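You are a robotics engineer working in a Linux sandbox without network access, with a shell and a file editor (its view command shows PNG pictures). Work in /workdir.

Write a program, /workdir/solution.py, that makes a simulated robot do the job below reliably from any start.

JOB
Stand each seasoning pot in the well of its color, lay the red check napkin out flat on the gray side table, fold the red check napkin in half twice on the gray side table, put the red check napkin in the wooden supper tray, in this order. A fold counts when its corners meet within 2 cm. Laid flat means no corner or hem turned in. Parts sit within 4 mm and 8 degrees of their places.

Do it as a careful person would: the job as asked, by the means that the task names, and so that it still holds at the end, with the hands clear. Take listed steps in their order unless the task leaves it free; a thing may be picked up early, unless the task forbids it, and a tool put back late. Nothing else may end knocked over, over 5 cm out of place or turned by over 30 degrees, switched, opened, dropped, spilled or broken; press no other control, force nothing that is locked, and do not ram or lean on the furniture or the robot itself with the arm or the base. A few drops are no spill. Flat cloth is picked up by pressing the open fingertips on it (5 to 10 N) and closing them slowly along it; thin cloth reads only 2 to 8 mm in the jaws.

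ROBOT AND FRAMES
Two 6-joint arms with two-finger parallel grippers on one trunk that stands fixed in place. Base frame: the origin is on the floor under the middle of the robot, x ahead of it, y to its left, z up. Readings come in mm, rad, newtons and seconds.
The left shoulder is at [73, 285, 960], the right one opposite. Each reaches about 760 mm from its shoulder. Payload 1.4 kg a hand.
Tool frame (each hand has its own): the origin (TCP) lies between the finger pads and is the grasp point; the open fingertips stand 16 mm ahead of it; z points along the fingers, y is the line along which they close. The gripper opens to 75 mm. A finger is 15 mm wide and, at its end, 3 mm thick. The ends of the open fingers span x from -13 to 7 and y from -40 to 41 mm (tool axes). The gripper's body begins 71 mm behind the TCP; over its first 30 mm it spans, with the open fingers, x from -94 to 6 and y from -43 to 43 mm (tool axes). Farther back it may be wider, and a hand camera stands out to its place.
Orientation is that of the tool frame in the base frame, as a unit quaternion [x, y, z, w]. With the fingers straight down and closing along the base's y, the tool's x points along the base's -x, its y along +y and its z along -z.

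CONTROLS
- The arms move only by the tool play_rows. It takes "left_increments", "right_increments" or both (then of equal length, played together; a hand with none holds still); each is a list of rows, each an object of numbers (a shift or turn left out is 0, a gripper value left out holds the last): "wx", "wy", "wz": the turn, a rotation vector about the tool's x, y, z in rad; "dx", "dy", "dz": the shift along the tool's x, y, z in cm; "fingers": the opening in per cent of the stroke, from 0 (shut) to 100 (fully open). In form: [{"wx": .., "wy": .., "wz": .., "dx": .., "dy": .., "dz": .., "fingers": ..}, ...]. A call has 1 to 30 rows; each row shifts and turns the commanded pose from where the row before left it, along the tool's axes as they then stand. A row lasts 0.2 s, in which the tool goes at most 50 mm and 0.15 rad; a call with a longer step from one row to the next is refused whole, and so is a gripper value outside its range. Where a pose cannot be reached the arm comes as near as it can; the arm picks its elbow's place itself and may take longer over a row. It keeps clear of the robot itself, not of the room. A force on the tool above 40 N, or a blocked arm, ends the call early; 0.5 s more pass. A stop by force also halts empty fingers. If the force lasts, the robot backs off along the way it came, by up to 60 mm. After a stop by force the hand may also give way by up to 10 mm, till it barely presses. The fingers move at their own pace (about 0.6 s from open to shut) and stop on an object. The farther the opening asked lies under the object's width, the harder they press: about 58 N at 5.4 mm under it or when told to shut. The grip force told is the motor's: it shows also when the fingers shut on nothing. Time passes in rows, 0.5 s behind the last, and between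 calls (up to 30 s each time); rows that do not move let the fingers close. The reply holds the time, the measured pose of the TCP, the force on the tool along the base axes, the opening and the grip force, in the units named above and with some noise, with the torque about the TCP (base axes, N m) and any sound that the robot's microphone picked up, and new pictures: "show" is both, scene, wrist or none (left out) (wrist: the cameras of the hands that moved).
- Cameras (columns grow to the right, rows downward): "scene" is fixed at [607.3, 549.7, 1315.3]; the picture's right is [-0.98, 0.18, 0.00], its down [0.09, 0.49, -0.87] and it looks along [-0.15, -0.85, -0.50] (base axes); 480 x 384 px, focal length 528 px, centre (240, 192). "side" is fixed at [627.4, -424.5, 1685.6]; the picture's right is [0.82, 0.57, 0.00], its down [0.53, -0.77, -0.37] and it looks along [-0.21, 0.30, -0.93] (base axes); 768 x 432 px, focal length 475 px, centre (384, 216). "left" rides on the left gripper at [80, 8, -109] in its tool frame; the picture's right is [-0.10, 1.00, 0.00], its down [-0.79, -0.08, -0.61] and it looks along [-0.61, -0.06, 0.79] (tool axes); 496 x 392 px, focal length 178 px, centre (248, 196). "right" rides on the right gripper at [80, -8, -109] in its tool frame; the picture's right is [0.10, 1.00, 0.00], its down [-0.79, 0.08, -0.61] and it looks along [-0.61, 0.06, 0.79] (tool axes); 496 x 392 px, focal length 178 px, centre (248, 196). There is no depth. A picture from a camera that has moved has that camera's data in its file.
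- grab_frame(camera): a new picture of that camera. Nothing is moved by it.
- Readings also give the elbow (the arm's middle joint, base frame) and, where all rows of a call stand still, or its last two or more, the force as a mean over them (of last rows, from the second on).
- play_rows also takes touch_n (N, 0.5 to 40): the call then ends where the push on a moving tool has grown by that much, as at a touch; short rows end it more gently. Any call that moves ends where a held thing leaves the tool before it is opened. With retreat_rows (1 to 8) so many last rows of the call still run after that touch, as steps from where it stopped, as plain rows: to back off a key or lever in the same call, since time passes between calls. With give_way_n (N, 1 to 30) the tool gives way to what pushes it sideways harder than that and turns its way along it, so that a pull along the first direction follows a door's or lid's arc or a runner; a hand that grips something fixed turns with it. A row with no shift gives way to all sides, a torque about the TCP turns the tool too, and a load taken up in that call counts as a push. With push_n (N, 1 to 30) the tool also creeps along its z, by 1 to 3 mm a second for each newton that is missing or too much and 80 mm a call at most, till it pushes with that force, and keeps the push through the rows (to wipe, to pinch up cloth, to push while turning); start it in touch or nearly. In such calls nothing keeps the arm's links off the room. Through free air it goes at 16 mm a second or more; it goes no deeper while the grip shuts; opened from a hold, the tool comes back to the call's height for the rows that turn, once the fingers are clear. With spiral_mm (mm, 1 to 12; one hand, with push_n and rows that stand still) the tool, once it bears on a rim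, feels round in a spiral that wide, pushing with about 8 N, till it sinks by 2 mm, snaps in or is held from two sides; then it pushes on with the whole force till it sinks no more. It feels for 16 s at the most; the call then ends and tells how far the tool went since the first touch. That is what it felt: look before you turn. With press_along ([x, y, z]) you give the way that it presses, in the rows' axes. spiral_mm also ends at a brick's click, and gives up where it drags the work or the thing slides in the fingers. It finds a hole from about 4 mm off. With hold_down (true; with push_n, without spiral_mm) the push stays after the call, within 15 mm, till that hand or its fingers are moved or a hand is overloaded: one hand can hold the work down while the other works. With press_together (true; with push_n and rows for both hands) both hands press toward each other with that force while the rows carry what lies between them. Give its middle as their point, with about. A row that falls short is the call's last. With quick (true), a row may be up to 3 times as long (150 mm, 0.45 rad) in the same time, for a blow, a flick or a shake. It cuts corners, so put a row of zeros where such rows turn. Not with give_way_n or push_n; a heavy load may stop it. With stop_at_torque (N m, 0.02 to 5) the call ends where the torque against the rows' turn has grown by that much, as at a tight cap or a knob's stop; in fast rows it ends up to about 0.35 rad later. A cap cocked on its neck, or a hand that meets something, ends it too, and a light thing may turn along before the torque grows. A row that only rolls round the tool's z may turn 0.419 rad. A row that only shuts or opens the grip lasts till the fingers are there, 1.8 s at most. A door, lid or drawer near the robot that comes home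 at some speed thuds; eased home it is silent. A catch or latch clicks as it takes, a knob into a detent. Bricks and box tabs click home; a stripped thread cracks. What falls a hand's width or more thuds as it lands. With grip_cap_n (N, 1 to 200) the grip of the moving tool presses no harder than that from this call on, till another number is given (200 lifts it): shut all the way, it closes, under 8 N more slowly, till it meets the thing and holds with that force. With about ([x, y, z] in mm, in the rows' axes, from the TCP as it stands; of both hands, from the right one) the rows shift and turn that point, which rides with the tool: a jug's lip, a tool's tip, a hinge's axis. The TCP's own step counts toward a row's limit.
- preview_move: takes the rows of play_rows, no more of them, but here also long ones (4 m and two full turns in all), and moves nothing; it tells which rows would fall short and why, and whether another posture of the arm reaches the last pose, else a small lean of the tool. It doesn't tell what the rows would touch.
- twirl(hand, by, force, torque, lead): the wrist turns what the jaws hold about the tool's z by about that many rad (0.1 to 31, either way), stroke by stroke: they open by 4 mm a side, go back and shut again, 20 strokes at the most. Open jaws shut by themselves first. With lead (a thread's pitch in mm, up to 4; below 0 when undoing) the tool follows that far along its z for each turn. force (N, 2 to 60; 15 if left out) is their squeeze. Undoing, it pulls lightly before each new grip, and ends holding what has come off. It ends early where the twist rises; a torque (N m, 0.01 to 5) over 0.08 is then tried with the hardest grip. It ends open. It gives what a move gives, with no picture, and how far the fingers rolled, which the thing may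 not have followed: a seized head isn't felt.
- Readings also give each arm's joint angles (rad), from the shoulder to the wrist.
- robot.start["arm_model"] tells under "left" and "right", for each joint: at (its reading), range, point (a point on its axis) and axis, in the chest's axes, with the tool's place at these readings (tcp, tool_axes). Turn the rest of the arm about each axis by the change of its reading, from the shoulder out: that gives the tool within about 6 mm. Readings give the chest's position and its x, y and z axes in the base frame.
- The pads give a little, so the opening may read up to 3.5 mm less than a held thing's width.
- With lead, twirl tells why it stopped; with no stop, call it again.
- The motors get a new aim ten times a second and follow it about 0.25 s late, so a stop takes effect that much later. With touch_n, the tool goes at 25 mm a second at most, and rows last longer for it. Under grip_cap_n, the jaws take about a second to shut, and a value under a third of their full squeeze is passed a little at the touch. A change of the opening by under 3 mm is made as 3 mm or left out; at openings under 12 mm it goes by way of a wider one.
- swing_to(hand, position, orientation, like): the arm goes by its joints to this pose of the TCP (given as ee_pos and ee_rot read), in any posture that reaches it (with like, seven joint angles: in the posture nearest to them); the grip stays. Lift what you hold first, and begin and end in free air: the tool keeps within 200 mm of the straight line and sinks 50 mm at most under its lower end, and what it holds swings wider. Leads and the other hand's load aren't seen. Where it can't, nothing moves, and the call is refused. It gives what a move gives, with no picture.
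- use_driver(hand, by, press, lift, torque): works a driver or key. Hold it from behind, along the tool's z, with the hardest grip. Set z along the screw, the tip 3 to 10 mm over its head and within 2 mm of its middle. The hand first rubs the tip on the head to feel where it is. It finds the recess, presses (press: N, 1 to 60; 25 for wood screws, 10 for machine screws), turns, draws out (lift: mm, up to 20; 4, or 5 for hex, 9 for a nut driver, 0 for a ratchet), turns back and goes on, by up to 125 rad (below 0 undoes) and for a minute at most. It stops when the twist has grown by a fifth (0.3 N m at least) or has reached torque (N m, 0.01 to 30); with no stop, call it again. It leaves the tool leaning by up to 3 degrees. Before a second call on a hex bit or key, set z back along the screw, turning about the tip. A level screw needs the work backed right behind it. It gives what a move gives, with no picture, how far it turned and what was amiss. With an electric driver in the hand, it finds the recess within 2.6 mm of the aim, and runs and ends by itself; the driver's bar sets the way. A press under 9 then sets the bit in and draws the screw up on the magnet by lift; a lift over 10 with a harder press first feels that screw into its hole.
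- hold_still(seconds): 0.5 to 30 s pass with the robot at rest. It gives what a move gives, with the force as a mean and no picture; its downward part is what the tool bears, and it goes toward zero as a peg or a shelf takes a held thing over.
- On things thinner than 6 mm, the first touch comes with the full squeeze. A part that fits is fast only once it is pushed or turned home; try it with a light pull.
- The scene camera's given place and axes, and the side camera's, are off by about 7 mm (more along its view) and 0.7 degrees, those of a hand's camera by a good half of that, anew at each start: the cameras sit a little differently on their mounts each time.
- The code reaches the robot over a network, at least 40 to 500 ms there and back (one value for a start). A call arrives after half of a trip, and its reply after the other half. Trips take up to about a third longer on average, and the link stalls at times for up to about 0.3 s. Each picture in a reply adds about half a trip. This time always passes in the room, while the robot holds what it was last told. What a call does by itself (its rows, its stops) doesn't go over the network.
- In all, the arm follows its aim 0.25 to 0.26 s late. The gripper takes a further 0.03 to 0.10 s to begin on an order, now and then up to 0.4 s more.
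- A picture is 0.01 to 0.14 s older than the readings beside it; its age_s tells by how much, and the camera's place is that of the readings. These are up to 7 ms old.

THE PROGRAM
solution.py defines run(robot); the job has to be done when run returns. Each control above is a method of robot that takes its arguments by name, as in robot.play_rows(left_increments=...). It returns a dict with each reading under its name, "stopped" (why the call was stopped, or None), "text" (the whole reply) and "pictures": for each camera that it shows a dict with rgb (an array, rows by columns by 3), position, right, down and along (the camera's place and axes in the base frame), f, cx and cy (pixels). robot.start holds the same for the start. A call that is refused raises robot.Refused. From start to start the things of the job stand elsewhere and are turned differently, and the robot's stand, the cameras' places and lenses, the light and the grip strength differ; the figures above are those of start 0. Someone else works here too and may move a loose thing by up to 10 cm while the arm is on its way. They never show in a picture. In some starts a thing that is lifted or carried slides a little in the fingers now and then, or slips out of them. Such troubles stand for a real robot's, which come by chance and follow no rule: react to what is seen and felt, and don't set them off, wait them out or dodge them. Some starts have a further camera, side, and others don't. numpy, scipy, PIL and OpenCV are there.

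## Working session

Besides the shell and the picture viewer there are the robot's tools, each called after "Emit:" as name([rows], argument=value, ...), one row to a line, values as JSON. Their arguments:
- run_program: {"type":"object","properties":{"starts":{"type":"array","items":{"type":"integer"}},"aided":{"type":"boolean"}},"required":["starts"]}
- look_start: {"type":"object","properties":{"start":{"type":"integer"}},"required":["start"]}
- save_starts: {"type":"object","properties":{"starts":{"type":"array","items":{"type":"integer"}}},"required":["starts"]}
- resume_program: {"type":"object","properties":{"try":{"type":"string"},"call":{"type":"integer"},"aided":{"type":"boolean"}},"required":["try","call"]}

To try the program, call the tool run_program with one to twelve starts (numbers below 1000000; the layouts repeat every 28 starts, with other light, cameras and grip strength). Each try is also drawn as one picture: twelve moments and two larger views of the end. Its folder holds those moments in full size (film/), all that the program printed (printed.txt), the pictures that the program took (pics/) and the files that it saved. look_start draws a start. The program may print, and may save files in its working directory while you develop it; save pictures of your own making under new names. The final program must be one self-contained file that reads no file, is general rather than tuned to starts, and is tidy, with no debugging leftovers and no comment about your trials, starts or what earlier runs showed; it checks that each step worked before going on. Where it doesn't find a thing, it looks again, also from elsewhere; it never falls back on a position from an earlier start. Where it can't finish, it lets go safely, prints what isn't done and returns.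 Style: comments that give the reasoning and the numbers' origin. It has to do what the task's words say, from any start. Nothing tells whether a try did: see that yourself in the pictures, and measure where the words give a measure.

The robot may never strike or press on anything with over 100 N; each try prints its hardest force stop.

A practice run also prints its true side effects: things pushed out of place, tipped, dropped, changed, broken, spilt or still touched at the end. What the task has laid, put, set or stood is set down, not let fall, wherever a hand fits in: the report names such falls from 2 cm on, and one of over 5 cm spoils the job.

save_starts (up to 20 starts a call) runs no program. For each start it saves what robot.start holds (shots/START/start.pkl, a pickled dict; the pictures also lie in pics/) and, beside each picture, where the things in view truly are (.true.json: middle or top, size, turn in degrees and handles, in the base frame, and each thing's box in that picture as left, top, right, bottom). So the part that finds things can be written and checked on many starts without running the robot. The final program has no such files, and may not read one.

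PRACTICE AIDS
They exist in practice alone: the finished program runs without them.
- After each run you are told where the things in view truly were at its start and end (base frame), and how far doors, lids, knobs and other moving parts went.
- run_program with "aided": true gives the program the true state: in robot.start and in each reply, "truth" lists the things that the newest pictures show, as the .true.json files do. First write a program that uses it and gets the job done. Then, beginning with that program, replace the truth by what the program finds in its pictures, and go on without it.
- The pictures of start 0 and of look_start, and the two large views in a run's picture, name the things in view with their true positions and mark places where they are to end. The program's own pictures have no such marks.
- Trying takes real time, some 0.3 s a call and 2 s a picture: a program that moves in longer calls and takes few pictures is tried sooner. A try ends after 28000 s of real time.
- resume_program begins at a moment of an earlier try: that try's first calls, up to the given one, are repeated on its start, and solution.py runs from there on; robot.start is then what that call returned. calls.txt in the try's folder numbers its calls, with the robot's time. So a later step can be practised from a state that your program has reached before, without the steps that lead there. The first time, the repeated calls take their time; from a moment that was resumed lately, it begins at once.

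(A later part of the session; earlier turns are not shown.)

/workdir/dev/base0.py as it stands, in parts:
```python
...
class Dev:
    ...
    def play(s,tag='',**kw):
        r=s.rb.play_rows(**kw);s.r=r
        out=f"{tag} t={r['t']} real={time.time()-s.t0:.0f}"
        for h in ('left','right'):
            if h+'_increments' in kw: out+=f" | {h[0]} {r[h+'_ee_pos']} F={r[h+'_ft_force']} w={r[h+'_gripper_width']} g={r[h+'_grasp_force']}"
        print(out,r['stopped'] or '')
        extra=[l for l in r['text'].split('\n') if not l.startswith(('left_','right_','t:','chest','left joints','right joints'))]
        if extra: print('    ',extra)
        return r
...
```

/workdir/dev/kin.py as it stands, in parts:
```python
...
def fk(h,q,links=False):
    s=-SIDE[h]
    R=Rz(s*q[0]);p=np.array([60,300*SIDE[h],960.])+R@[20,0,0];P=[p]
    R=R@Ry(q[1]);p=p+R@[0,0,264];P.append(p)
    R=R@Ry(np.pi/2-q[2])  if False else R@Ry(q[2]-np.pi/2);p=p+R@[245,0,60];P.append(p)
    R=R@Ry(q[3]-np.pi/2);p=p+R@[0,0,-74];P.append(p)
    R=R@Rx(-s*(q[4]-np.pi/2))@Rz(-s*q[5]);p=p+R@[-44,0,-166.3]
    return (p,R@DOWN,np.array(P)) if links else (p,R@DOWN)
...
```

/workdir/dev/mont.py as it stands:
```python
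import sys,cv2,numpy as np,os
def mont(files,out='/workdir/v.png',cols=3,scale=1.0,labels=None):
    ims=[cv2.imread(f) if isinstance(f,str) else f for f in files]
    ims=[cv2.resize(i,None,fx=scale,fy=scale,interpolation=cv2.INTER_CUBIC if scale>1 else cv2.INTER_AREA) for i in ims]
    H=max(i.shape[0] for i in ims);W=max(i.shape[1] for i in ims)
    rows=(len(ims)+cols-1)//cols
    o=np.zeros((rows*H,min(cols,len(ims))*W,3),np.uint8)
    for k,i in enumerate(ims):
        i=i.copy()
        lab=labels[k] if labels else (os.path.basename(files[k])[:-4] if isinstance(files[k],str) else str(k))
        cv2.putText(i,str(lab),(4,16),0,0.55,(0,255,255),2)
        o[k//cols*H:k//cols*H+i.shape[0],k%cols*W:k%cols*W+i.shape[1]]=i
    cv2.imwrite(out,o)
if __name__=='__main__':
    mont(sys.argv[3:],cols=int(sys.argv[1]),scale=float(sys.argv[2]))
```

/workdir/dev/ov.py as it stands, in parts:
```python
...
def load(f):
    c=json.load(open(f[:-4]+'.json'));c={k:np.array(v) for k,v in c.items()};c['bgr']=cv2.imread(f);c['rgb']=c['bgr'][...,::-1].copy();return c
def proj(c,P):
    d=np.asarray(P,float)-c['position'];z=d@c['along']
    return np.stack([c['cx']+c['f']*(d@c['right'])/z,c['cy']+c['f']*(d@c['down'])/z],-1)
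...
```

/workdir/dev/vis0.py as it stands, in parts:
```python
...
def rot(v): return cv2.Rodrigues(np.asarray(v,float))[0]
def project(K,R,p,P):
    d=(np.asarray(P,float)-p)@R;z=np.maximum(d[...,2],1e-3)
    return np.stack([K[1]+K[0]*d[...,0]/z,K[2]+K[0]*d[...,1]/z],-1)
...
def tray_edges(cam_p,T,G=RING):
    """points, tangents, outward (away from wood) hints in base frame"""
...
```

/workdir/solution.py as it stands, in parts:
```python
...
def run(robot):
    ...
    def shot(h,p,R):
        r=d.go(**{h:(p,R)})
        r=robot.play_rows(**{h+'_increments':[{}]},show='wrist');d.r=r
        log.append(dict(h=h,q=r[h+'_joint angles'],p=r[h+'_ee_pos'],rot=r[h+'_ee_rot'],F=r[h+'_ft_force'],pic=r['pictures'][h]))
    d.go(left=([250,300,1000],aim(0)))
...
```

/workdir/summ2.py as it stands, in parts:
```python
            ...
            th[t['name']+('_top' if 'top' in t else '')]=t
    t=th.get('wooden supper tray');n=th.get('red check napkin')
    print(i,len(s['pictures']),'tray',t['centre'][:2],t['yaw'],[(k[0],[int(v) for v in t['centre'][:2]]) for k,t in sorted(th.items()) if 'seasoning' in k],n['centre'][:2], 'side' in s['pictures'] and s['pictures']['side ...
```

```bash
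cd /workdir; cat > dev/calmodel.py <<'E'
import pickle,sys;sys.path.insert(0,'/workdir/dev')
from calfit import *
from kin import *
G=dict(x=-111.2,sp=54.33,z=762,r=24.5)
F=pickle.load(open('dev/calfit.pkl','rb'))
def torque(h,q):
    # gravity moments (arbitrary masses) about each joint
    pts=lambda q:(lambda p,R,P:np.array([(P[0]+P[1])/2,(P[1]+P[2])/2,P[2],P[3],p+R@[-40,0,-100]]))(*fk(h,q,True))
    m=np.array([1.2,1.0,.4,.4,.7]);z0=pts(q)[:,2]@m
    return np.array([-(pts(q+np.eye(6)[i]*1e-4)[:,2]@m-z0)/1e-4 for i in range(6)])*9.81e-3
def cam(f,z,mode):
    q=f['q'];dq=z[:6].copy()
    if 'g' in mode: dq+=z[14:20]*f['tau']
    if 'b' in mode: dq+=z[20:26]*np.tanh(f['tau']/.1)
    if 'd' in mode: dq+=z[26:32]*f['dir']
    if 's' in mode: dq+=z[32:38]*(q-[.3,.5,1.4,1,1.57,0])
    p0,R0=fk(f['h'],q);p1,R1=fk(f['h'],q+dq)
    Rt=R1@R0.T@f['Rt'];tp=f['tp']+p1-p0
    return Rt@rot(z[6:9])@f['Rt'].T@f['R0'],tp+Rt@(f['Rt'].T@(f['p0']-f['tp'])+z[9:12]),tp,Rt
SG=np.r_[[.04]*6,[.008]*3,[3]*3,.02,.02,[.005]*6,[.01]*6,[.01]*6,[.02]*6]
def resid(z,use,mode,split=False):
    out=[]
    for f in use:
        R,p,_,_=cam(f,z,mode);K=f['K'];k=f['good']
        uv=project((K[0]*(1+z[12]*('f' in mode)),K[1],K[2]),R,p,f['P'][k])
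        if 'k' in mode: d=(uv-K[1:])/K[0];uv=uv+d*K[0]*z[13]*(d*d).sum(1)[:,None]
        out.append(((uv-f['e2'][k])*f['n'][k]).sum(1))
    return out if split else np.concatenate(out)
if __name__=='__main__':
  for i,f in enumerate(F):
    f['P']=tray_edges(f['p0']+f['x'][3:],f['T'],G)[0];f['tau']=torque(f['h'],f['q'])
    f['dir']=np.sign(f['q']-F[i-1]['q'])
  print(F[0]['tau'])
  for s in (1,4,7,9):
    for h in ('right',):
        use=[f for f in F if f['s']==s and f['h']==h and f['good'].sum()>150 and f['res']<.42]
        for mode in ('','f','fk','g','d','s','fkg','fkgds'):
            z=np.zeros(38)
            for it in range(8):
                r=resid(z,use,mode);J=np.array([(resid(z+np.eye(38)[i]*SG*1e-3,use,mode)-r)*1e3 for i in range(38)]).T
                sc=max(.7,8/2**it);w=1/(1+(r/sc)**2)/(4*sc)**2
                z=z-SG*np.linalg.solve(J.T@(J*w[:,None])+np.eye(38),J.T@(w*r)+z/SG)
            print(s,h,len(use),mode.ljust(6),round(np.median(np.abs(r)),3),np.degrees(z[:6]),np.degrees(z[6:9]),z[9:12],z[12:14]*100,*[np.degrees(z[a:a+6]) for c,a in (('g',14),('d',26),('s',32)) if c in mode and len(mode)==1])
E
python3 dev/calmodel.py
```

```text
[-0.    9.27  4.86 -0.09  0.11 -0.01]
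1 right 16        0.706 [-0.48 -0.34  0.57  0.51 -1.13 -1.41] [ 0.07  0.59 -0.04] [  5.13  -1.11 -10.35] [0. 0.]
1 right 16 f      0.633 [-0.59  0.03  0.37  0.46 -1.12 -1.56] [-0.13  0.47 -0.04] [ 1.79 -1.11 -6.01] [-2.97  0.  ]
1 right 16 fk     0.635 [-0.58  0.02  0.41  0.46 -1.12 -1.66] [-0.25  0.4  -0.02] [ 0.9  -1.46 -4.33] [-3.14 -1.01]
1 right 16 g      0.582 [-0.54  1.07 -1.85  1.44 -1.27 -1.38] [0.02 0.18 0.01] [ 8.   -2.2  -8.81] [0. 0.] [ 0.   -0.08  0.19  0.15  0.2   0.  ]
1 right 16 d      0.591 [-0.61 -0.32  0.05  1.06 -1.24 -1.56] [-0.03  0.19 -0.03] [ 6.96 -1.43 -6.76] [0. 0.] [-0.08 -0.07  0.03 -0.1  -0.14  0.05]
1 right 16 s      0.516 [-0.57  0.36 -1.39  2.21 -1.01 -1.4 ] [-0.19  0.13  0.04] [ 7.42 -2.58 -5.75] [0. 0.] [-0.78 -0.54  0.02 -0.56 -1.12  0.2 ]
1 right 16 fkg    0.562 [-0.57  1.38 -1.33  1.35 -1.2  -1.56] [-0.32  0.04  0.04] [ 4.35 -2.79 -4.54] [-2.45 -0.84]
1 right 16 fkgds  0.457 [-0.57  0.25 -1.32  1.85 -1.15 -1.53] [-0.36 -0.02  0.07] [ 5.43 -3.19 -2.4 ] [-1.87 -0.5 ]
4 right 14        0.599 [-0.09 -0.6   0.33 -1.62  0.87  1.74] [-0.19 -1.19  0.21] [ 5.74 -3.04 -3.44] [0. 0.]
4 right 14 f      0.6 [-0.09 -0.44  0.2  -1.56  0.91  1.7 ] [-0.28 -1.26  0.22] [ 4.6  -3.15 -1.99] [-0.94  0.  ]
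4 right 14 fk     0.601 [-0.09 -0.43  0.19 -1.55  0.91  1.71] [-0.27 -1.25  0.21] [ 4.65 -3.11 -2.2 ] [-0.94  0.12]
4 right 14 g      0.488 [ 0.07 -3.25  1.01 -2.78  1.1   1.77] [-0.17 -0.74  0.22] [ 3.61 -2.96 -2.82] [0. 0.] [0.   0.17 0.19 0.2  0.06 0.  ]
4 right 14 d      0.545 [-0.08 -0.69  0.31 -1.6   0.91  1.87] [-0.15 -1.06  0.19] [ 5.71 -2.69 -3.39] [0. 0.] [ 0.07  0.05 -0.04 -0.11  0.04 -0.  ]
4 right 14 s      0.479 [ 0.45 -2.08  2.28 -2.53  1.18  1.95] [-0.11 -0.78  0.22] [ 1.92 -2.86 -2.2 ] [0. 0.] [ 0.97  0.75 -0.52 -0.83 -0.29  0.05]
4 right 14 fkg    0.474 [ 0.06 -3.11  0.87 -2.74  1.14  1.73] [-0.29 -0.8   0.23] [ 2.22 -3.08 -1.25] [-1.23  0.2 ]
4 right 14 fkgds  0.419 [ 0.53 -2.27  1.32 -2.91  1.11  1.82] [-0.2  -0.78  0.22] [-0.58 -2.77 -0.2 ] [-1.72  0.01]
7 right 12        0.476 [-0.3  -0.6   1.07 -1.6  -0.98 -1.91] [-0.19 -0.38  0.01] [ 0.19 -1.51  2.84] [0. 0.]
7 right 12 f      0.458 [-0.33 -0.45  0.91 -1.48 -0.99 -1.96] [-0.23 -0.46  0.01] [-0.36 -1.49  3.91] [-0.64  0.  ]
7 right 12 fk     0.47 [-0.35 -0.48  0.87 -1.44 -1.   -1.91] [-0.19 -0.44 -0.  ] [ 0.45 -1.29  2.98] [-0.43  0.44]
7 right 12 g      0.45 [-0.26 -0.94  0.29 -1.66 -0.95 -1.89] [-0.21 -0.36  0.03] [ 0.02 -1.81  3.54] [0. 0.] [ 0.    0.01  0.19 -0.06  0.18 -0.  ]
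7 right 12 d      0.41 [-0.22 -0.94  1.31 -1.63 -1.04 -1.92] [-0.23 -0.34  0.03] [-0.12 -1.95  3.13] [0. 0.] [ 0.14 -0.03 -0.02 -0.01 -0.01 -0.02]
7 right 12 s      0.427 [ 0.14 -1.13  1.66 -1.89 -1.01 -1.85] [-0.13 -0.2   0.03] [-0.74 -1.65  2.03] [0. 0.] [ 0.79  0.13  0.07  0.17  0.32 -0.03]
7 right 12 fkg    0.453 [-0.31 -0.91  0.28 -1.56 -0.97 -1.89] [-0.19 -0.38  0.01] [ 0.23 -1.47  3.41] [-0.32  0.44]
7 right 12 fkgds  0.375 [-0.04 -1.59  0.71 -2.1  -0.97 -1.97] [-0.22 -0.12  0.01] [-1.26 -1.46  2.94] [-0.37  0.04]
9 right 14        1.229 [ 2.37  0.51 -0.02  3.54  2.24  1.41] [0.48 0.   0.16] [-4.31 -1.76 -2.86] [0. 0.]
9 right 14 f      1.229 [ 2.37  0.5  -0.02  3.55  2.24  1.42] [ 0.49 -0.    0.16] [-4.1  -1.77 -3.06] [0.13 0.  ]
9 right 14 fk     1.156 [2.31 0.61 0.23 3.28 2.04 1.23] [ 0.51 -0.31  0.18] [-5.47 -2.18 -1.04] [-0.   -1.91]
9 right 14 g      0.938 [ 2.06  3.02 -2.85  4.56  1.94  1.44] [ 0.57 -0.3   0.1 ] [-2.27 -0.83 -0.42] [0. 0.] [ 0.   -0.24  0.26  0.46 -0.19  0.  ]
9 right 14 d      0.983 [ 1.39  0.65 -0.67  4.22  1.65  0.93] [ 0.42 -0.21 -0.  ] [-4.11  0.99 -2.98] [0. 0.] [-0.17 -0.22  0.14  0.01 -0.08 -0.13]
9 right 14 s      0.767 [ 0.78  2.68 -2.88  4.39  1.66  1.11] [ 0.36 -0.51  0.15] [ 2.91 -2.44 -4.88] [0. 0.] [-2.01 -2.19 -0.01 -0.32  0.33 -0.8 ]
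9 right 14 fkg    0.927 [ 2.    3.08 -2.68  4.45  1.85  1.32] [ 0.54 -0.48  0.11] [-3.21 -0.96  0.86] [-0.31 -0.85]
9 right 14 fkgds  0.626 [ 0.33  3.03 -3.63  3.89  1.39  0.56] [ 0.1  -0.45  0.13] [-0.74 -2.19 -1.8 ] [-2.58 -0.62]
```

```bash
cd /workdir; cat > dev/t.py <<'E'
import pickle,sys;sys.path.insert(0,'/workdir/dev')
from ov import *
from scipy.spatial.transform import Rotation as Ro
ims=[]
for s in (1,4,7,9):
  D=pickle.load(open(f'runs/005_start{s}/cal.pkl','rb'))
  for h in ('left','right'):
    L=[e for e in D['log'] if e['h']==h]
    m=np.percentile([e['pic']['rgb'] for e in L],80,axis=0).astype(np.uint8)[...,::-1]
    e=L[0];c={k:np.array(v) for k,v in e['pic'].items()};Rt=Ro.from_quat(e['rot']).as_matrix()
    S=5;x0,y0=165,150
    im=cv2.resize(np.clip(m[y0:y0+70,x0:x0+170]*1.6,0,255).astype(np.uint8),None,fx=S,fy=S,interpolation=cv2.INTER_CUBIC)
    for sg in (1,-1):
        for P in ([7,37.5*sg,16],[7,40.5*sg,16],[-13,37.5*sg,16],[7,37.5*sg,0],[0,37.5*sg,16]):
            u=(proj(c,e['p']+Rt@P)-[x0,y0])*S;cv2.circle(im,tuple(u.astype(int).tolist()),2,(0,255,0),-1)
    ims.append(im);print(s,h,c['f'],Rt.T@(c['position']-e['p']),(Rt.T@c['along']).round(3))
mont(ims,cols=2)
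E
python3 dev/t.py
```

```text
1 left 178.4 [  79.10712543    7.05700253 -109.15187319] [-0.609 -0.06   0.791]
1 right 178.4 [  80.29573079   -7.3361088  -107.18408056] [-0.61  0.06  0.79]
4 left 178.4 [  79.5736966     6.47971616 -109.24252875] [-0.609 -0.06   0.791]
4 right 178.4 [  80.94090148   -7.04013157 -108.7872098 ] [-0.609  0.057  0.791]
7 left 178.4 [  79.5592592     8.22567699 -108.85390445] [-0.609 -0.061  0.791]
7 right 178.4 [  80.87998277   -7.96753076 -109.13448969] [-0.609  0.061  0.791]
9 left 178.4 [  79.43744136    7.14720713 -108.82766349] [-0.611 -0.059  0.79 ]
9 right 178.4 [  81.11514778   -7.14070054 -109.18581957] [-0.609  0.058  0.791]
```

View /workdir/v.png

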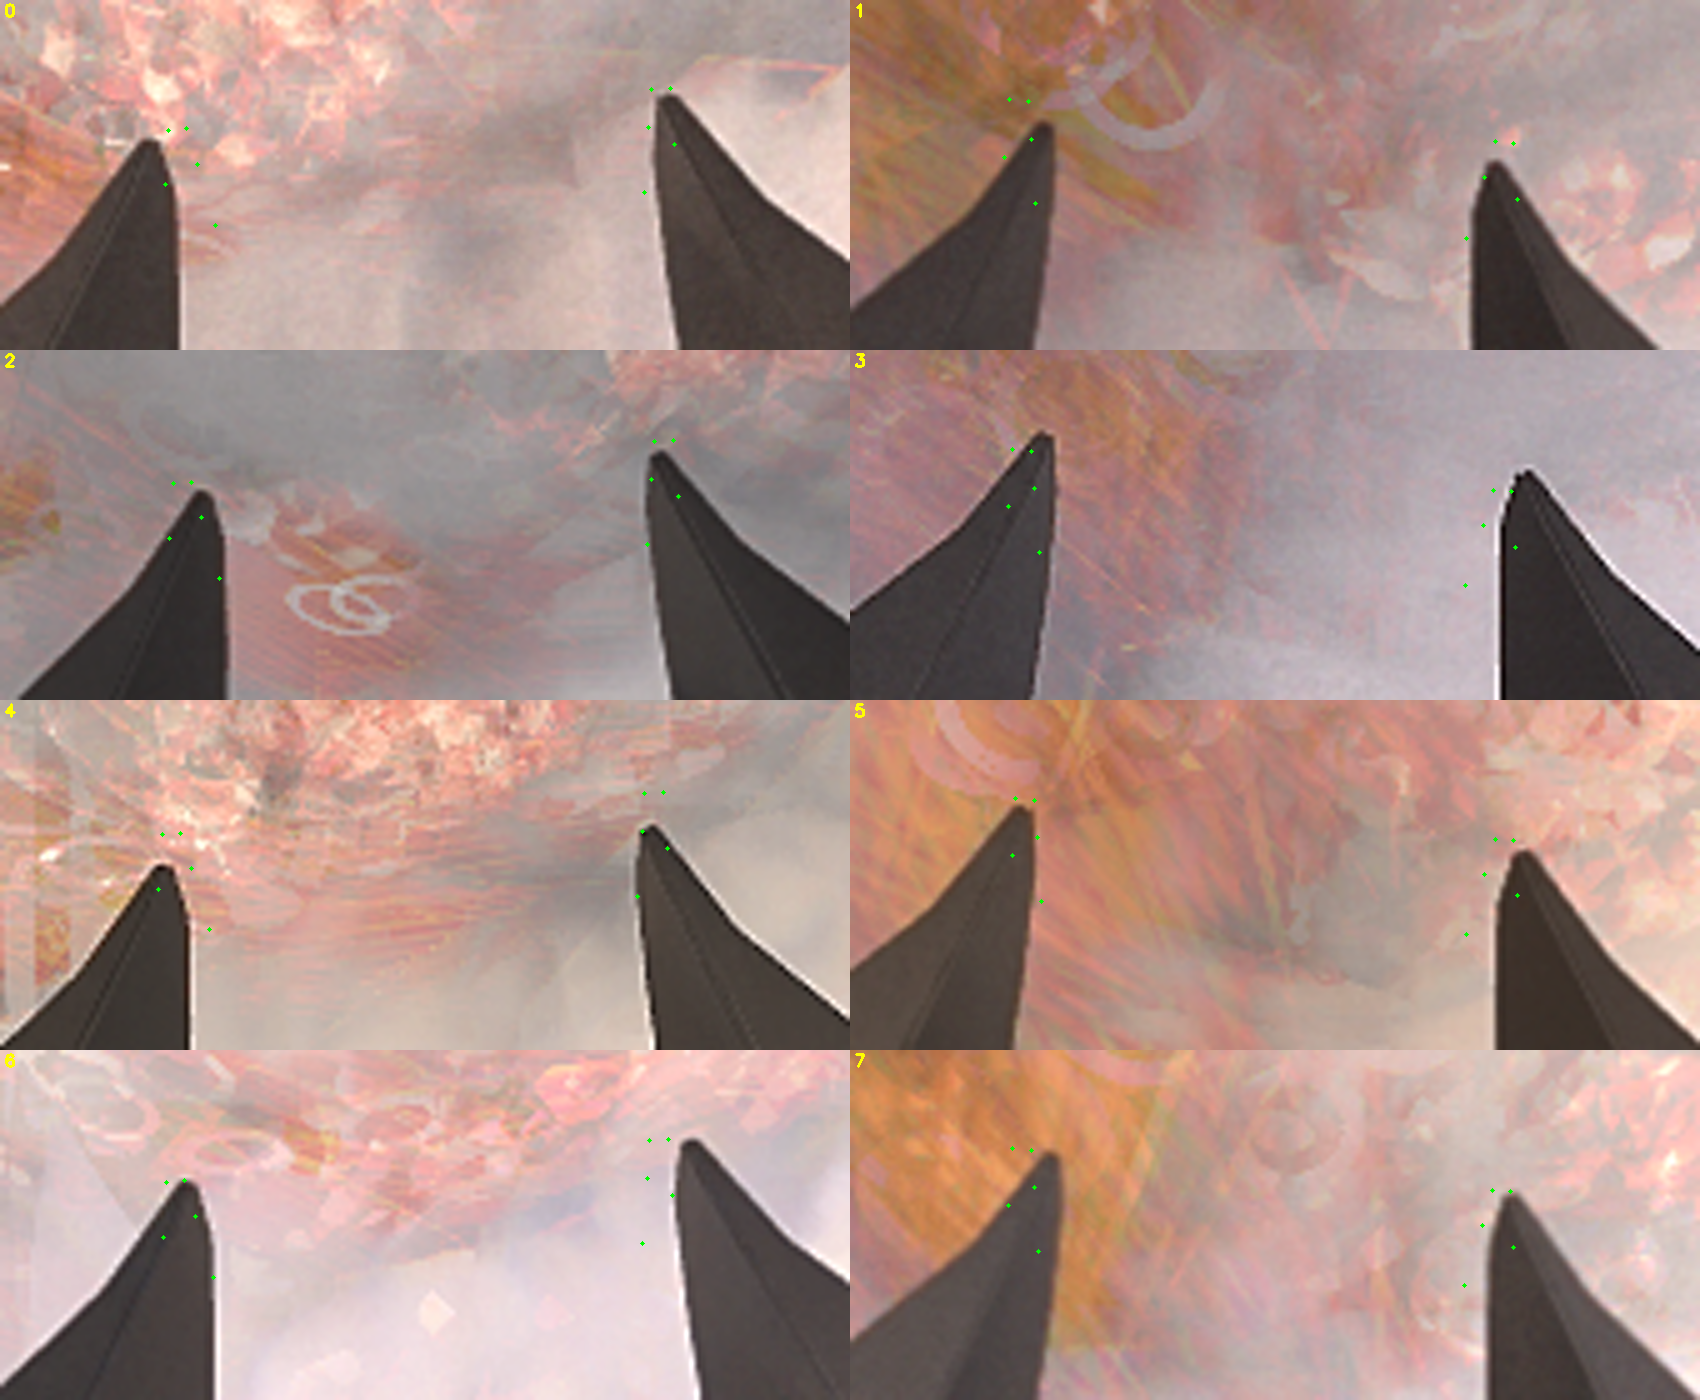

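```bash
mkdir -p /workdir/src && cd /workdir && cat > src/10_geometry.py <<'E'
import cv2
import numpy as np
from scipy.spatial.transform import Rotation

# ---------------------------------------------------------------- dimensions
# All lengths are in mm. The sizes of the things were measured once, in pictures of them.
TABLE_Z = 740.0
TRAY_HALF = np.array([144.0, 114.0])   # outside; the wells are at the -x end
TRAY_RIM_Z, TRAY_FLOOR_Z, RING_Z = 764.0, 745.0, 762.0
RING_RADIUS = 24.5
WELLS = np.array([[-111.2, (k - 1.5) * 54.33, RING_Z] for k in range(4)])
POT_RADIUS, POT_HEIGHT = 17.0, 57.0

# The arms, from robot.start["arm_model"]; its third joint is fixed and is left out.
SIDE = {"left": 1, "right": -1}
JOINT_MIN = np.array([-2.58, -1.535, 0.45, -1.535, 0.035, -2.059])   # 0.45: elbow nearly straight
JOINT_MAX = np.array([2.58, 2.059, 3.054, 1.535, 3.106, 2.059])
UPPER_ARM, FOREARM, WRIST_LINK = 264.0, np.array([245.0, 0, 60]), 74.0
WRIST_TO_TCP = np.array([-44.0, 0, -166.3])
DOWN = np.diag([-1.0, 1, -1])          # fingers straight down, closing along y
UP = np.array([0.0, 0, 1])


class Trouble(Exception):
    """A step cannot be done as planned."""


# ------------------------------------------------------------------ geometry
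def rot(v):
    return cv2.Rodrigues(np.asarray(v, float))[0]


def rotvec(R):
    return Rotation.from_matrix(R).as_rotvec()


def rot_x(a):
    return rot([a, 0, 0])


def rot_y(a):
    return rot([0, a, 0])


def rot_z(a):
    return rot([0, 0, a])


def unit(v):
    v = np.asarray(v, float)
    return v / (np.linalg.norm(v, axis=-1, keepdims=True) + 1e-9)


def ramp(x, zero, one):
    return np.clip((x - zero) / (one - zero), 0, 1)


def at(xy, z):
    return np.array([xy[0], xy[1], z], float)


def aim(heading, lean=0.0):
    """Tool orientation with a level closing line: the fingers lean from straight down
    towards `heading` (both in degrees), and the camera is on the side they lean away from."""
    return rot_z(np.radians(heading)) @ rot_y(-np.radians(lean)) @ DOWN


def arm_base(hand):
    return np.array([60.0, 300.0 * SIDE[hand], 960.0])


def forward(hand, q):
    """TCP position and orientation, and the places of shoulder, elbow and the two wrist joints."""
    s = -SIDE[hand]
    R = rot_z(s * q[0])
    joints = [arm_base(hand) + 20 * R[:, 0]]
    for turn, link in ((q[1], UPPER_ARM * UP), (q[2] - np.pi / 2, FOREARM),
                       (q[3] - np.pi / 2, -WRIST_LINK * UP)):
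        R = R @ rot_y(turn)
        joints.append(joints[-1] + R @ link)
    R = R @ rot_x(-s * (q[4] - np.pi / 2)) @ rot_z(-s * q[5])
    return joints[-1] + R @ WRIST_TO_TCP, R @ DOWN, np.array(joints)


def inverse(hand, p, R):
    """Joint angles of the elbow-up posture, or None where the arm is too short."""
    s = -SIDE[hand]
    M = R @ DOWN
    wrist = p - M @ WRIST_TO_TCP - arm_base(hand)
    heading = np.arctan2(wrist[1], wrist[0])
    N = rot_z(-heading) @ M
    pitch = np.arctan2(N[0, 2], N[2, 2])
    r = np.hypot(wrist[0], wrist[1]) - 20 + WRIST_LINK * np.sin(pitch)
    z = wrist[2] + WRIST_LINK * np.cos(pitch)
    a, b, c = UPPER_ARM, np.linalg.norm(FOREARM), np.hypot(r, z)
    if not 50 < c < a + b:
        return None
    shoulder = np.arctan2(r, z) - np.arccos((a * a + c * c - b * b) / (2 * a * c))
    elbow = np.arccos((c * c - a * a - b * b) / (2 * a * b)) + np.arctan2(FOREARM[2], FOREARM[0])
    return np.array([s * heading, shoulder, elbow, pitch - shoulder - elbow + np.pi,
                     np.pi / 2 + s * np.arcsin(np.clip(N[1, 2], -1, 1)),
                     -s * np.arctan2(N[1, 0], N[1, 1])])


def between(a, b, t):
    """The pose at fraction t of the straight way from pose a to pose b."""
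    return a[0] + t * (b[0] - a[0]), a[1] @ rot(t * rotvec(a[1].T @ b[1]))


def finger_hull(sign, opening):
    """Corners of one wedge-shaped finger in the tool frame."""
    half = opening / 2
    return np.array([[7, half, 16], [7, half + 3, 16], [-13, half, 16], [-13, half + 3, 16],
                     [7, half, -65], [7, half + 29, -58], [-94, half, -71],
                     [-94, half + 7, -71]]) * [1, sign, 1]


HAND_BODY = np.array([[x, y, z] for x, z in ((-94, -68), (8, -68), (0, -130)) for y in (-56, 56)], float)
E
cat > src/20_view.py <<'E'


# ------------------------------------------------------------------ pictures
def sample(image, uv):
    """Bilinear look-up at picture points of any shape; zero outside the picture."""
    flat = np.clip(np.asarray(uv, np.float32).reshape(-1, 2) - 0.5, -1e4, 1e4)
    padded = np.zeros((-(-max(len(flat), 1) // 1000) * 1000, 2), np.float32)
    padded[:len(flat)] = flat
    values = cv2.remap(image, padded.reshape(-1, 1000, 2), None, cv2.INTER_LINEAR)
    return values.reshape((-1,) + image.shape[2:])[:len(flat)].reshape(np.shape(uv)[:-1] + image.shape[2:])


def project(camera, points):
    p, R, f, centre = camera
    d = (np.asarray(points, float) - p) @ R
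    return centre + f * d[..., :2] / np.maximum(d[..., 2:], 1e-3)


def chroma(image):
    """log(R/G) and log(G/B): colour that does not depend on how brightly a thing is lit."""
    log = np.log(np.maximum(image, 1))
    return log[..., 0] - log[..., 1], log[..., 1] - log[..., 2]


class View:
    """One picture, white-balanced, with the readings that belong to it."""

    def __init__(self, name, picture, reading):
        self.name = name
        image = picture["rgb"].astype(np.float32) + 4
        u, v = chroma(image)
        # The table and the walls are gray and fill most of every picture.
        gray = (abs(u) < 0.25) & (abs(v) < 0.25) & (image[..., 1] > 55)
        if gray.sum() > 500:
            image *= np.exp([-np.median(u[gray]), 0, np.median(v[gray])]).astype(np.float32)
        self.image = image
        u, v = chroma(cv2.GaussianBlur(image, (0, 0), 0.7))
        # The tray's wood has u about 0.4 and v about 0.6; red things have v near 0.
        self.wood = (ramp(v, 0.22, 0.36) * ramp(u, 0.08, 0.2) * ramp(u - v, 0.3, 0.12)).astype(np.float32)
        axes = np.array([picture["right"], picture["down"], picture["along"]], float).T
        self.told = (np.array(picture["position"], float), Rotation.from_matrix(axes).as_matrix(),
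                     picture["f"], np.array([picture["cx"], picture["cy"]]))
        self.camera = self.told
        self.free = np.ones(image.shape[:2], np.float32)
        if name in SIDE:
            self.joints = np.delete(reading[name + "_joint angles"], 2)
            self.read = read_pose(reading, name)
            self.tool = self.read
            self.opening = reading[name + "_gripper_width"]

    def project(self, points):
        return project(self.camera, points)

    def on_plane(self, uv, z):
        p, R, f, centre = self.camera
        uv = (np.asarray(uv, float) - centre) / f
        ray = np.concatenate([uv, np.ones(uv.shape[:-1] + (1,))], -1) @ R.T
        return p + ray * (z - p[2]) / np.minimum(ray[..., 2:], -1e-3)

    def hide(self, points, margin=3):
        """Mark the outline of a convex body as not to be looked at."""
        p, R = self.camera[:2]
        if np.all((points - p) @ R[:, 2] > 5):
            hull = cv2.convexHull(np.clip(self.project(points), -5e3, 5e3).astype(np.int32))
            cv2.fillConvexPoly(self.free, hull, 0)
            cv2.polylines(self.free, [hull], True, 0, 2 * margin)

    def hide_hand(self, tool, opening, margin=3):
        p, R = tool
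        for part in (finger_hull(1, opening), finger_hull(-1, opening), HAND_BODY):
            self.hide(p + part @ R.T, margin)

    def normals(self, points, tangents, inward):
        """Where edge points show, and the edges' normals in the picture, on the side of `inward`."""
        uv = self.project(points)
        t = unit(self.project(points + tangents) - uv)
        n = np.c_[-t[:, 1], t[:, 0]]
        return uv, n * np.sign(((self.project(points + inward) - uv) * n).sum(1))[:, None]

    def edges(self, inside, uv, n, reach):
        """Search along normals for the step from a region (`inside`, 0 to 1, behind the normal)
        to anything else. Returns the sub-pixel places and which were found."""
        s = np.arange(-reach - 2, reach + 2.01, 0.5)
        line = uv[:, None] + s[None, :, None] * n[:, None]
        colour, region, free = sample(self.image, line), sample(inside, line), sample(self.free, line) > 0.99
        i = np.arange(4, len(s) - 4)
        step = np.linalg.norm(colour[:, i + 1] - colour[:, i - 1], axis=2) / (colour[:, i].mean(2) + 20)
        score = (step * np.maximum(region[:, i - 4], region[:, i - 3])
                 * (1 - np.minimum(region[:, i + 4], region[:, i + 3]))
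                 * free[:, i - 4] * free[:, i + 4] * np.exp(-0.5 * (s[i] / reach) ** 2))
        k = i[score.argmax(1)]
        # The edge lies where the colour has gone half of the way from one side to the other.
        piece = colour[np.arange(len(uv))[:, None], k[:, None] + np.arange(-3, 4)]
        change = piece[:, -1] - piece[:, 0]
        gone = ((piece - piece[:, :1]) * change[:, None]).sum(2) / ((change ** 2).sum(1)[:, None] + 1e-6)
        offset = s[k] + 1.25 - 0.5 * np.clip(gone[:, 1:-1], 0, 1).sum(1)
        return uv + offset[:, None] * n, score.max(1) > 0.04


def read_pose(reading, hand):
    return np.array(reading[hand + "_ee_pos"], float), Rotation.from_quat(reading[hand + "_ee_rot"]).as_matrix()
E
cat > src/30_calib.py <<'E'


# ---------------------------------------------------------- self-calibration
def place(frame, points):
    """Points of a frame on the table (x, y, turn) in the base frame."""
    return np.asarray(points, float) @ rot_z(frame[2]).T + [frame[0], frame[1], 0]


def gravity_moments(hand, q):
    """Rough moments (N m) of the arm's weight on shoulder, elbow and wrist, less their mid values."""
    p, R, joints = forward(hand, q)
    out = unit(np.r_[joints[0, :2] - arm_base(hand)[:2], 0])
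    weights = np.array([joints[:2].mean(0), joints[1:3].mean(0), joints[2], p + R @ [-40, 0, -130]]) @ out
    newtons = np.array([12.0, 10, 4, 11])
    return np.array([newtons[k:] @ (weights[k:] - joints[j] @ out) for j, k in ((0, 0), (1, 1), (2, 3))]) / 1e3 - [9, 5, 0]


def tray_outline(eye):
    """Edges between wood and anything else as seen from `eye`, all in the tray's frame:
    points, tangents, and the direction away from the wood. The four rings come first."""
    a = np.linspace(0, 2 * np.pi, 28, endpoint=False)
    out = np.c_[np.cos(a), np.sin(a), 0 * a]
    parts = [(well + RING_RADIUS * out, np.cross(UP, out), -out) for well in WELLS]
    for axis in (0, 1):
        for sign in (-1, 1):
            n, t = sign * np.eye(3)[axis], np.eye(3)[1 - axis]
            # A wall that faces the camera shows its foot against the table, any other its rim.
            z = TABLE_Z if eye @ n > TRAY_HALF[axis] else TRAY_RIM_Z
            s = np.linspace(-1, 1, 24)[:, None] * (TRAY_HALF[1 - axis] - 4)
            parts.append((n * TRAY_HALF[axis] + s * t + z * UP, np.tile(t, (24, 1)), np.tile(n, (24, 1))))
    return [np.vstack(x) for x in zip(*parts)]


def tray_template(step):
    """Grid points in the tray's frame, weighted +1 where wood should be and less than 0 around."""
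    grid = np.mgrid[-176:177:step, -144:145:step].reshape(2, -1).T.astype(float)
    in_ring = np.linalg.norm(grid[:, None] - WELLS[:, :2], axis=2).min(1) < RING_RADIUS
    weight = np.where((abs(grid) < TRAY_HALF).all(1), np.where(in_ring, -0.3, 1), -1)
    return np.c_[grid, np.full(len(grid), 757.0)], weight


class Calibration:
    """An iterated Kalman filter for what the readings do not tell.

    The arms are off by degrees, mostly through fixed offsets of the joints and through sag.
    Every picture of the tray, whose shape is known, refines those, the cameras' mounts and
    the tray's place together. Pictures of the fingertips tie each camera to its hand.
    """

    # Spreads before any picture. An arm has 6 joint offsets (rad), 3 sags (rad per N m),
    # its camera's turn (rad) and shift (mm) on the mount, and the scale of the focal length.
    ARM = [0.012, 0.02, 0.025, 0.035, 0.035, 0.045] + [0.002, 0.003, 0.006] + [0.007] * 3 + [4] * 3 + [0.007]
    FIXED = [0.012] * 3 + [8] * 3
    TRAY = [25, 25, 0.05]
    PLAY = np.radians([0.15, 0.15, 0.15, 0.25, 0.25, 0.25])   # of the joints, anew in each picture

    def __init__(self, tray, cameras):
        self.slots, spread = {}, list(self.TRAY)
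        for name in cameras:
            part = self.ARM if name in SIDE else self.FIXED
            self.slots[name] = np.arange(len(spread), len(spread) + len(part))
            spread += part
        self.spread = np.array(spread)
        self.state = np.r_[tray, np.zeros(len(spread) - 3)]
        self.cov = np.eye(len(spread))   # in units of self.spread

    @property
    def tray(self):
        return self.state[:3]

    def joint_error(self, hand, q, state=None):
        x = (self.state if state is None else state)[self.slots[hand]]
        return x[:6] + np.r_[0, x[6:9] * gravity_moments(hand, q), 0, 0]

    def true_tool(self, hand, q, read, state=None, play=0.0):
        p0, R0, _ = forward(hand, q)
        p1, R1, _ = forward(hand, q + self.joint_error(hand, q, state) + play)
        return read[0] + p1 - p0, R1 @ R0.T @ read[1]

    def read_joints(self, hand, pose):
        """The joint readings at which the hand truly has this pose, or None."""
        q = inverse(hand, *pose)
        return None if q is None else q - self.joint_error(hand, q)

    def pose_view(self, view, state=None, play=0.0):
        state = self.state if state is None else state
        x = state[self.slots[view.name]]
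        p, R, f, centre = view.told
        if view.name in SIDE:
            view.tool = tp, tR = self.true_tool(view.name, view.joints, view.read, state, play)
            rp, rR = view.read
            view.camera = (tp + tR @ (rR.T @ (p - rp) + x[12:15]), tR @ rot(x[9:12]) @ rR.T @ R,
                           f * (1 + x[15]), centre)
        else:
            view.camera = (p + x[3:], rot(x[:3]) @ R, f, centre)

    def _solve(self, name, residual, noise, guess, robust=np.inf):
        """Gauss-Newton steps on state and joint play (both in units of their spreads, counted
        from the present state). Returns them, their covariance and the last residuals."""
        n = len(self.state)
        prior = np.eye(n + 6)
        prior[:n, :n] = np.linalg.inv(self.cov)
        active = np.r_[0:3, self.slots[name], n:n + 6 * (name in SIDE)]

        def evaluate(y):
            return residual(self.state + y[:n] * self.spread, y[n:] * self.PLAY)

        y = guess.copy()
        for _ in range(2):
            r = evaluate(y)
            J = np.zeros((len(r), n + 6))
            for i in active:
                J[:, i] = (evaluate(y + 1e-3 * np.eye(n + 6)[i]) - r) * 1e3
            w = 1 / (1 + (r / robust) ** 2) / noise ** 2
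            info = J.T @ (J * w[:, None]) + prior
            y -= np.linalg.solve(info, J.T @ (w * r) + prior @ y)
        return y, np.linalg.inv(info)[:n, :n], evaluate(y)

    def _accept(self, y, cov):
        self.state = self.state + y[:len(self.state)] * self.spread
        self.cov = cov

    def observe(self, name, residual, noise):
        """Take in a direct measurement; `residual` is a function of state and joint play."""
        self._accept(*self._solve(name, residual, noise, np.zeros(len(self.state) + 6))[:2])

    def see_fingertips(self, views):
        """The fingers stay put in a hand's pictures while the background changes, so the brightest
        of several pictures shows their dark tips crisply."""
        view = views[-1]
        bright = np.max([v.image.mean(2) for v in views], axis=0)
        tips = np.array([[5.8, y, 15.5] for y in (-39.0, 39.0)])
        found = []
        for u, v in project(view.told, view.read[0] + tips @ view.read[1].T).astype(int):
            patch = cv2.resize(bright[v - 16:v + 24, u - 20:u + 20], None, fx=4, fy=4)
            dark = patch < (np.percentile(patch[-30:], 15) + np.median(patch[:30])) / 2
            _, labels, stats, _ = cv2.connectedComponentsWithStats(dark.astype(np.uint8))
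            rows, cols = np.nonzero(labels == 1 + stats[1:, 4].argmax())
            found.append([u - 20 + (cols[rows < rows.min() + 6].mean() + 0.5) / 4, v - 16 + rows.min() / 4])

        def residual(state, play):
            self.pose_view(view, state)
            return (view.project(view.tool[0] + tips @ view.tool[1].T) - found).ravel()

        if abs(residual(self.state, 0)).max() < 15:
            self.observe(view.name, residual, 0.5)

    def _coarse_turn(self, view):
        """The turn of the camera that lays the tray's shape best on the wood in the picture."""
        points, weight = tray_template(8)
        points = place(self.tray, points)
        wood = cv2.GaussianBlur(view.wood, (0, 0), 1.5) * view.free
        p, R, f, centre = view.camera
        turns = np.radians(np.mgrid[-9:9.1:1.5, -9:9.1:1.5, -6:6.1:3].reshape(3, -1).T)
        score = [sample(wood, project((p, R @ rot(t), f, centre), points)) @ weight - 1500 * t @ t for t in turns]
        return R @ rot(turns[np.argmax(score)])

    def see_tray(self, view, rough=False):
        """Fit the tray's outline and rings. On success the filter and view.camera are refined."""
        n = len(self.state)
        y, tray = np.zeros(n + 6), self.tray
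        self.pose_view(view)
        if rough:
            view.camera = (view.camera[0], self._coarse_turn(view)) + view.camera[2:]
        for reach in (10, 6, 3, 2) if rough else (5, 3, 2):
            eye = rot_z(-tray[2]) @ (view.camera[0] - at(tray, 0))
            points, tangents, outward = tray_outline(eye)
            turn = rot_z(tray[2]).T
            uv, normal = view.normals(place(tray, points), tangents @ turn, outward @ turn)
            edge, found = view.edges(view.wood, uv, normal, reach)
            # A search that is wider than a ring would catch the wrong side of it.
            ring_size = np.ptp(uv[:112].reshape(4, 28, 2), axis=1).min(1).repeat(28)
            found[:112] &= ring_size > 4 * reach
            if found.sum() < 30:
                self.pose_view(view)
                return False

            def residual(state, play):
                self.pose_view(view, state, play)
                return ((view.project(place(state, points[found])) - edge[found]) * normal[found]).sum(1)

            # Errors of neighbouring edge points go together, so each counts for little.
            y, cov, r = self._solve(view.name, residual, 0.75 * reach, y, 0.3 * reach if reach < 10 else 30)
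            tray = self.tray + y[:3] * self.spread[:3]
        visible = sample(view.free, uv) > 0.99
        visible[:112] &= ring_size > 4 * reach
        surprise = y[:n] @ np.linalg.solve(self.cov, y[:n]) + y[n:] @ y[n:]
        view.stats = (int(found.sum()), int(visible.sum()), int((abs(r) < 1).sum()), round(float(np.median(abs(r))), 2), round(surprise))
        if (abs(r) < 1).sum() < 0.55 * visible.sum() or surprise > 60:
            self.pose_view(view)
            return False
        self._accept(y, cov)
        return True


def find_tray(views):
    """The tray's rough place (x, y, turn), from the wood that all pictures show on the table's level."""
    step = 8
    grid = np.stack(np.mgrid[0:1000:step, -1000:1000:step], -1)
    points = np.concatenate([grid, np.full(grid.shape[:2] + (1,), 757)], -1)
    # The fixed cameras know their places better than the hands do.
    wood = sum(sample(v.wood, v.project(points)) * (0.3 if v.name in SIDE else 1) for v in views)
    weight = tray_template(step)[1].reshape(45, 37).astype(np.float32)
    best = (0, None)
    for turn in range(-20, 21, 4):
        kernel = cv2.warpAffine(np.pad(weight, 8), cv2.getRotationMatrix2D((26, 30), turn, 1), (53, 61))
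        score = cv2.filter2D(wood.astype(np.float32), -1, kernel, borderType=cv2.BORDER_CONSTANT)
        i = np.unravel_index(score.argmax(), score.shape)
        if score[i] > best[0]:
            best = (score[i], np.r_[grid[i], np.radians(turn)])
    # A third of the tray's 1000 grid points must have shown wood.
    return best[1] if best[0] > 300 else None
E
cat > dev/lib.py <<'E'
import glob,pickle,sys,json
sys.path.insert(0,'/workdir/dev')
for _f in sorted(glob.glob('/workdir/src/[0-8]*.py')): exec(compile(open(_f).read(),_f,'exec'))
np.set_printoptions(precision=2,suppress=True,linewidth=170)
from mont import mont
def truth_of(i):
    th={}
    for f in glob.glob(f'/workdir/shots/{i}/pics/*.true.json'):
        for t in json.load(open(f))['things']: th[t['name']+('_top' if 'top' in t else '')]=t
    return th
E
cat > dev/t.py <<'E'
from lib import *
import time
for i in range(40):
    s=pickle.load(open(f'/workdir/shots/{i}/start.pkl','rb'));T=truth_of(i)['wooden supper tray']['centre']
    V=[View(n,p,s) for n,p in s['pictures'].items()]
    t=find_tray(V);t2=find_tray([v for v in V if v.name!='side'])
    print(i,t is not None and (t-[T[0],T[1],0]),t2 is not None and t2-[T[0],T[1],0],end=' | ' if i%2==0 else '\n')
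for st in (1,4,7,9):
    s=pickle.load(open(f'/workdir/shots/{st}/start.pkl','rb'));D=pickle.load(open(f'/workdir/runs/005_start{st}/cal.pkl','rb'))
    V=[View(n,p,s) for n,p in s['pictures'].items()]
    C=Calibration(find_tray(V),list(s['pictures']));t0=time.time()
    for v in V:
        if v.name not in SIDE: print(v.name,C.see_tray(v,True),v.stats,end=' ')
    print(C.tray-[*D['tray'],0])
    for h in ('right','left'):
        W=[View(h,e['pic'],{h+'_joint angles':e['q'],h+'_ee_pos':e['p'],h+'_ee_rot':e['rot'],h+'_gripper_width':75}) for e in D['log'] if e['h']==h]
        C.see_fingertips(W[:6]);n=0;out=[]
        for v in W:
            C.pose_view(v);v.hide_hand(v.tool,75);v.stats=None
            ok=C.see_tray(v,n<2);n+=ok;out.append(('+' if ok else '-')+str(v.stats and v.stats[2:]).replace(' ',''))
        x=C.state[C.slots[h]];print(h,' '.join(out));print('   ',np.degrees(x[:12]),x[12:15],x[15]*100,C.tray-[*D['tray'],0],round(time.time()-t0,1))
E
cd dev; python3 t.py
```

```text
0 [4. 4. 0.] [ 4. -4.  0.] | 1 [-2.  2.  0.] [-2. -6.  0.]
2 [-2. 12.  0.] [-2. 12.  0.] | 3 [ 6. 10.  0.] [-2. 10.  0.]
4 [-4. -4.  0.] [-4. 12.  0.] | 5 [-2. 12.  0.] [-10.  12.   0.]
6 [16. -6.  0.] [  8. -14.   0.] | 7 [-2. -2.  0.] [6. 6. 0.]
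8 [-12.  -4.   0.] [-12.   4.   0.] | 9 [-2.  0.  0.] [-2.  0.  0.]
10 [ 6. -2.  0.] [ -2. -10.   0.] | 11 [  6. -12.   0.] [ -2. -12.   0.]
12 [-2.  4.  0.] [-2. -4.  0.] | 13 [-2.  4.  0.] [-10. -20.   0.]
14 [-2.   -2.    0.07] [-10.  14.   0.] | 15 [-2. -2.  0.] [-2. -2.  0.]
16 [-4.  4.  0.] [-4. 12.  0.] | 17 [-2. 10.  0.] [ 6. 18.  0.]
18 [-2. -8.  0.] [-10.   8.   0.] | 19 [ 6. -2.  0.] [  6. -10.   0.]
20 [6. 4. 0.] [ 6. -4.  0.] | 21 [-2. -2.  0.] [ 14. -10.   0.]
22 [-2. -4.  0.] [-10.   4.   0.] | 23 [ 6. 10.  0.] [6. 2. 0.]
24 [ 4. 10.  0.] [ 4. 18.  0.] | 25 [-4.  0.  0.] [-12.  -8.   0.]
26 [6. 0. 0.] [-2. -8.  0.] | 27 [14.  4.  0.] [ 14. -12.   0.]
28 [-4. -4.  0.] [  4. -12.   0.] | 29 [-2. 10.  0.] [-2. 10.  0.]
30 [-2.  4.  0.] [-10.  -4.   0.] | 31 [-2.  2.  0.] [-2. 10.  0.]
32 [-4.  4.  0.] [-12.   4.   0.] | 33 [-10.  -4.   0.] [-10.  -4.   0.]
34 [8. 2. 0.] [16.  2.  0.] | 35 [-2. -2.  0.] [-2. -2.  0.]
36 [-4. 12.  0.] [-12.  12.   0.] | 37 [14.  8.  0.] [ 6. 16.  0.]
38 [-2. -2.  0.] [-10. -10.   0.] | 39 [6. 4. 0.] [6. 4. 0.]
scene True (206, 208, 182, 0.2, 0) side True (160, 208, 139, 0.22, 0) [-2.7  -8.21 -0.  ]
right +(151,0.39,1) +(173,0.26,4) +(169,0.27,3) +(154,0.24,1) +(153,0.31,1) +(159,0.32,3) +(134,0.42,1) +(140,0.5,0) +(175,0.24,2) +(151,0.4,1) +(175,0.3,0) +(151,0.37,1) +(183,0.21,1) +(164,0.25,0) +(167,0.31,0) +(172,0.26,1)
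    [-0.58 -0.23  0.23  1.01 -1.5  -1.37 -0.01  0.06  0.18  0.04  0.02 -0.04] [ 5.97 -2.12 -6.07] -1.3389103192775829 [-2.84  0.57 -0.  ] 1.2
left -(70,0.66,2) -(55,0.76,1) +(116,0.51,3) +(76,0.39,3) +(100,0.46,2) +(65,0.27,1) +(124,0.42,1) +(162,0.39,1) +(114,0.28,1) +(71,0.31,0) +(127,0.35,1) +(140,0.34,1)
    [-0.76 -0.24  0.97  2.08  1.2   3.82 -0.    0.02  0.14 -0.   -0.47  0.05] [-6.55  1.65 12.73] -0.648461109607485 [-3.14  0.06 -0.  ] 2.1
scene True (207, 208, 178, 0.21, 1) side True (205, 207, 182, 0.16, 0) [ 0.91 -0.74 -0.  ]
right +(159,0.29,4) +(179,0.41,2) +(162,0.38,4) +(154,0.44,2) +(155,0.35,0) +(170,0.38,2) +(154,0.34,1) +(141,0.48,1) +(180,0.26,0) +(117,0.51,1) +(146,0.39,1) +(151,0.43,1) +(156,0.38,1) +(168,0.42,1) +(165,0.32,0) +(186,0.35,0)
    [ 0.27 -0.35 -0.08 -2.73  1.32  1.99 -0.    0.07  0.2  -0.26 -0.32  0.18] [-4.18 -4.34 -0.64] -1.2559344906714704 [13.49 -1.03 -0.  ] 1.1
left +(142,0.4,9) +(103,0.52,2) +(166,0.36,4) +(153,0.39,1) +(68,0.49,1) +(85,0.34,3) +(91,0.38,0) +(68,0.43,1) +(79,0.39,1) +(95,0.35,2) +(77,0.32,1) +(139,0.35,1)
    [-1.98  0.66  0.25  2.79 -1.31  4.92  0.01  0.02  0.08  0.35  0.28 -0.06] [ 2.5  -1.28 -4.82] -0.9291419306452939 [11.86  1.9   0.01] 1.9
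scene True (202, 208, 166, 0.24, 0) side True (208, 208, 182, 0.24, 1) [ 1.78  1.02 -0.  ]
right +(138,0.38,2) +(180,0.27,2) +(174,0.25,1) +(171,0.32,0) +(137,0.37,1) +(174,0.31,1) +(164,0.31,0) +(188,0.24,0) +(169,0.25,0) +(166,0.38,1) +(147,0.41,0) +(146,0.4,1) +(177,0.23,2) +(164,0.38,1) +(137,0.29,1) +(157,0.22,0)
    [ 0.   -0.64  0.54 -1.56 -0.94 -1.56 -0.02  0.05  0.13 -0.18 -0.22 -0.26] [-3.59 -1.97  7.02] -0.7207816690737062 [6.68 0.8  0.  ] 1.1
left +(101,0.23,1) +(95,0.27,1) +(95,0.39,1) +(137,0.34,0) +(82,0.23,1) +(91,0.22,0) +(57,0.16,0) +(171,0.35,2) +(169,0.36,0) +(150,0.4,0) +(156,0.36,1) +(145,0.42,1)
    [ 0.28  0.04  0.52 -1.2   1.88 -0.96  0.03  0.03  0.05  0.18 -0.03 -0.  ] [1.47 1.57 4.64] -0.9104311420394896 [6.95 0.23 0.  ] 1.9
scene True (208, 208, 177, 0.24, 1) side True (197, 197, 177, 0.18, 1) [ 3.18  0.74 -0.  ]
right +(156,0.36,6) +(135,0.29,1) +(170,0.3,3) +(171,0.34,4) +(155,0.29,5) +(139,0.42,5) +(173,0.29,1) +(116,0.29,1) +(162,0.32,1) +(130,0.21,1) +(144,0.42,2) +(163,0.27,1) +(155,0.23,2) +(131,0.46,2) +(156,0.39,1) +(162,0.24,1)
    [ 0.44  0.19  0.52  4.04  1.1   0.76 -0.05  0.11  0.26 -0.1  -0.61 -0.17] [ 1.31 -4.07 -2.26] -1.3157365409486734 [-16.49  -2.68  -0.01] 1.1
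left +(89,0.58,11) +(73,0.66,6) +(111,0.39,2) +(87,0.6,7) +(90,0.53,2) +(99,0.36,1) +(160,0.47,2) +(139,0.36,0) +(123,0.48,1) +(149,0.41,0) +(146,0.35,0) +(113,0.46,1)
    [ 2.19 -2.04  2.07 -3.81 -1.19 -1.78  0.06 -0.02 -0.13  0.07 -0.73  0.07] [-3.06 -3.93  6.09] -1.5044458376752228 [-16.89 -14.05  -0.03] 1.9
```

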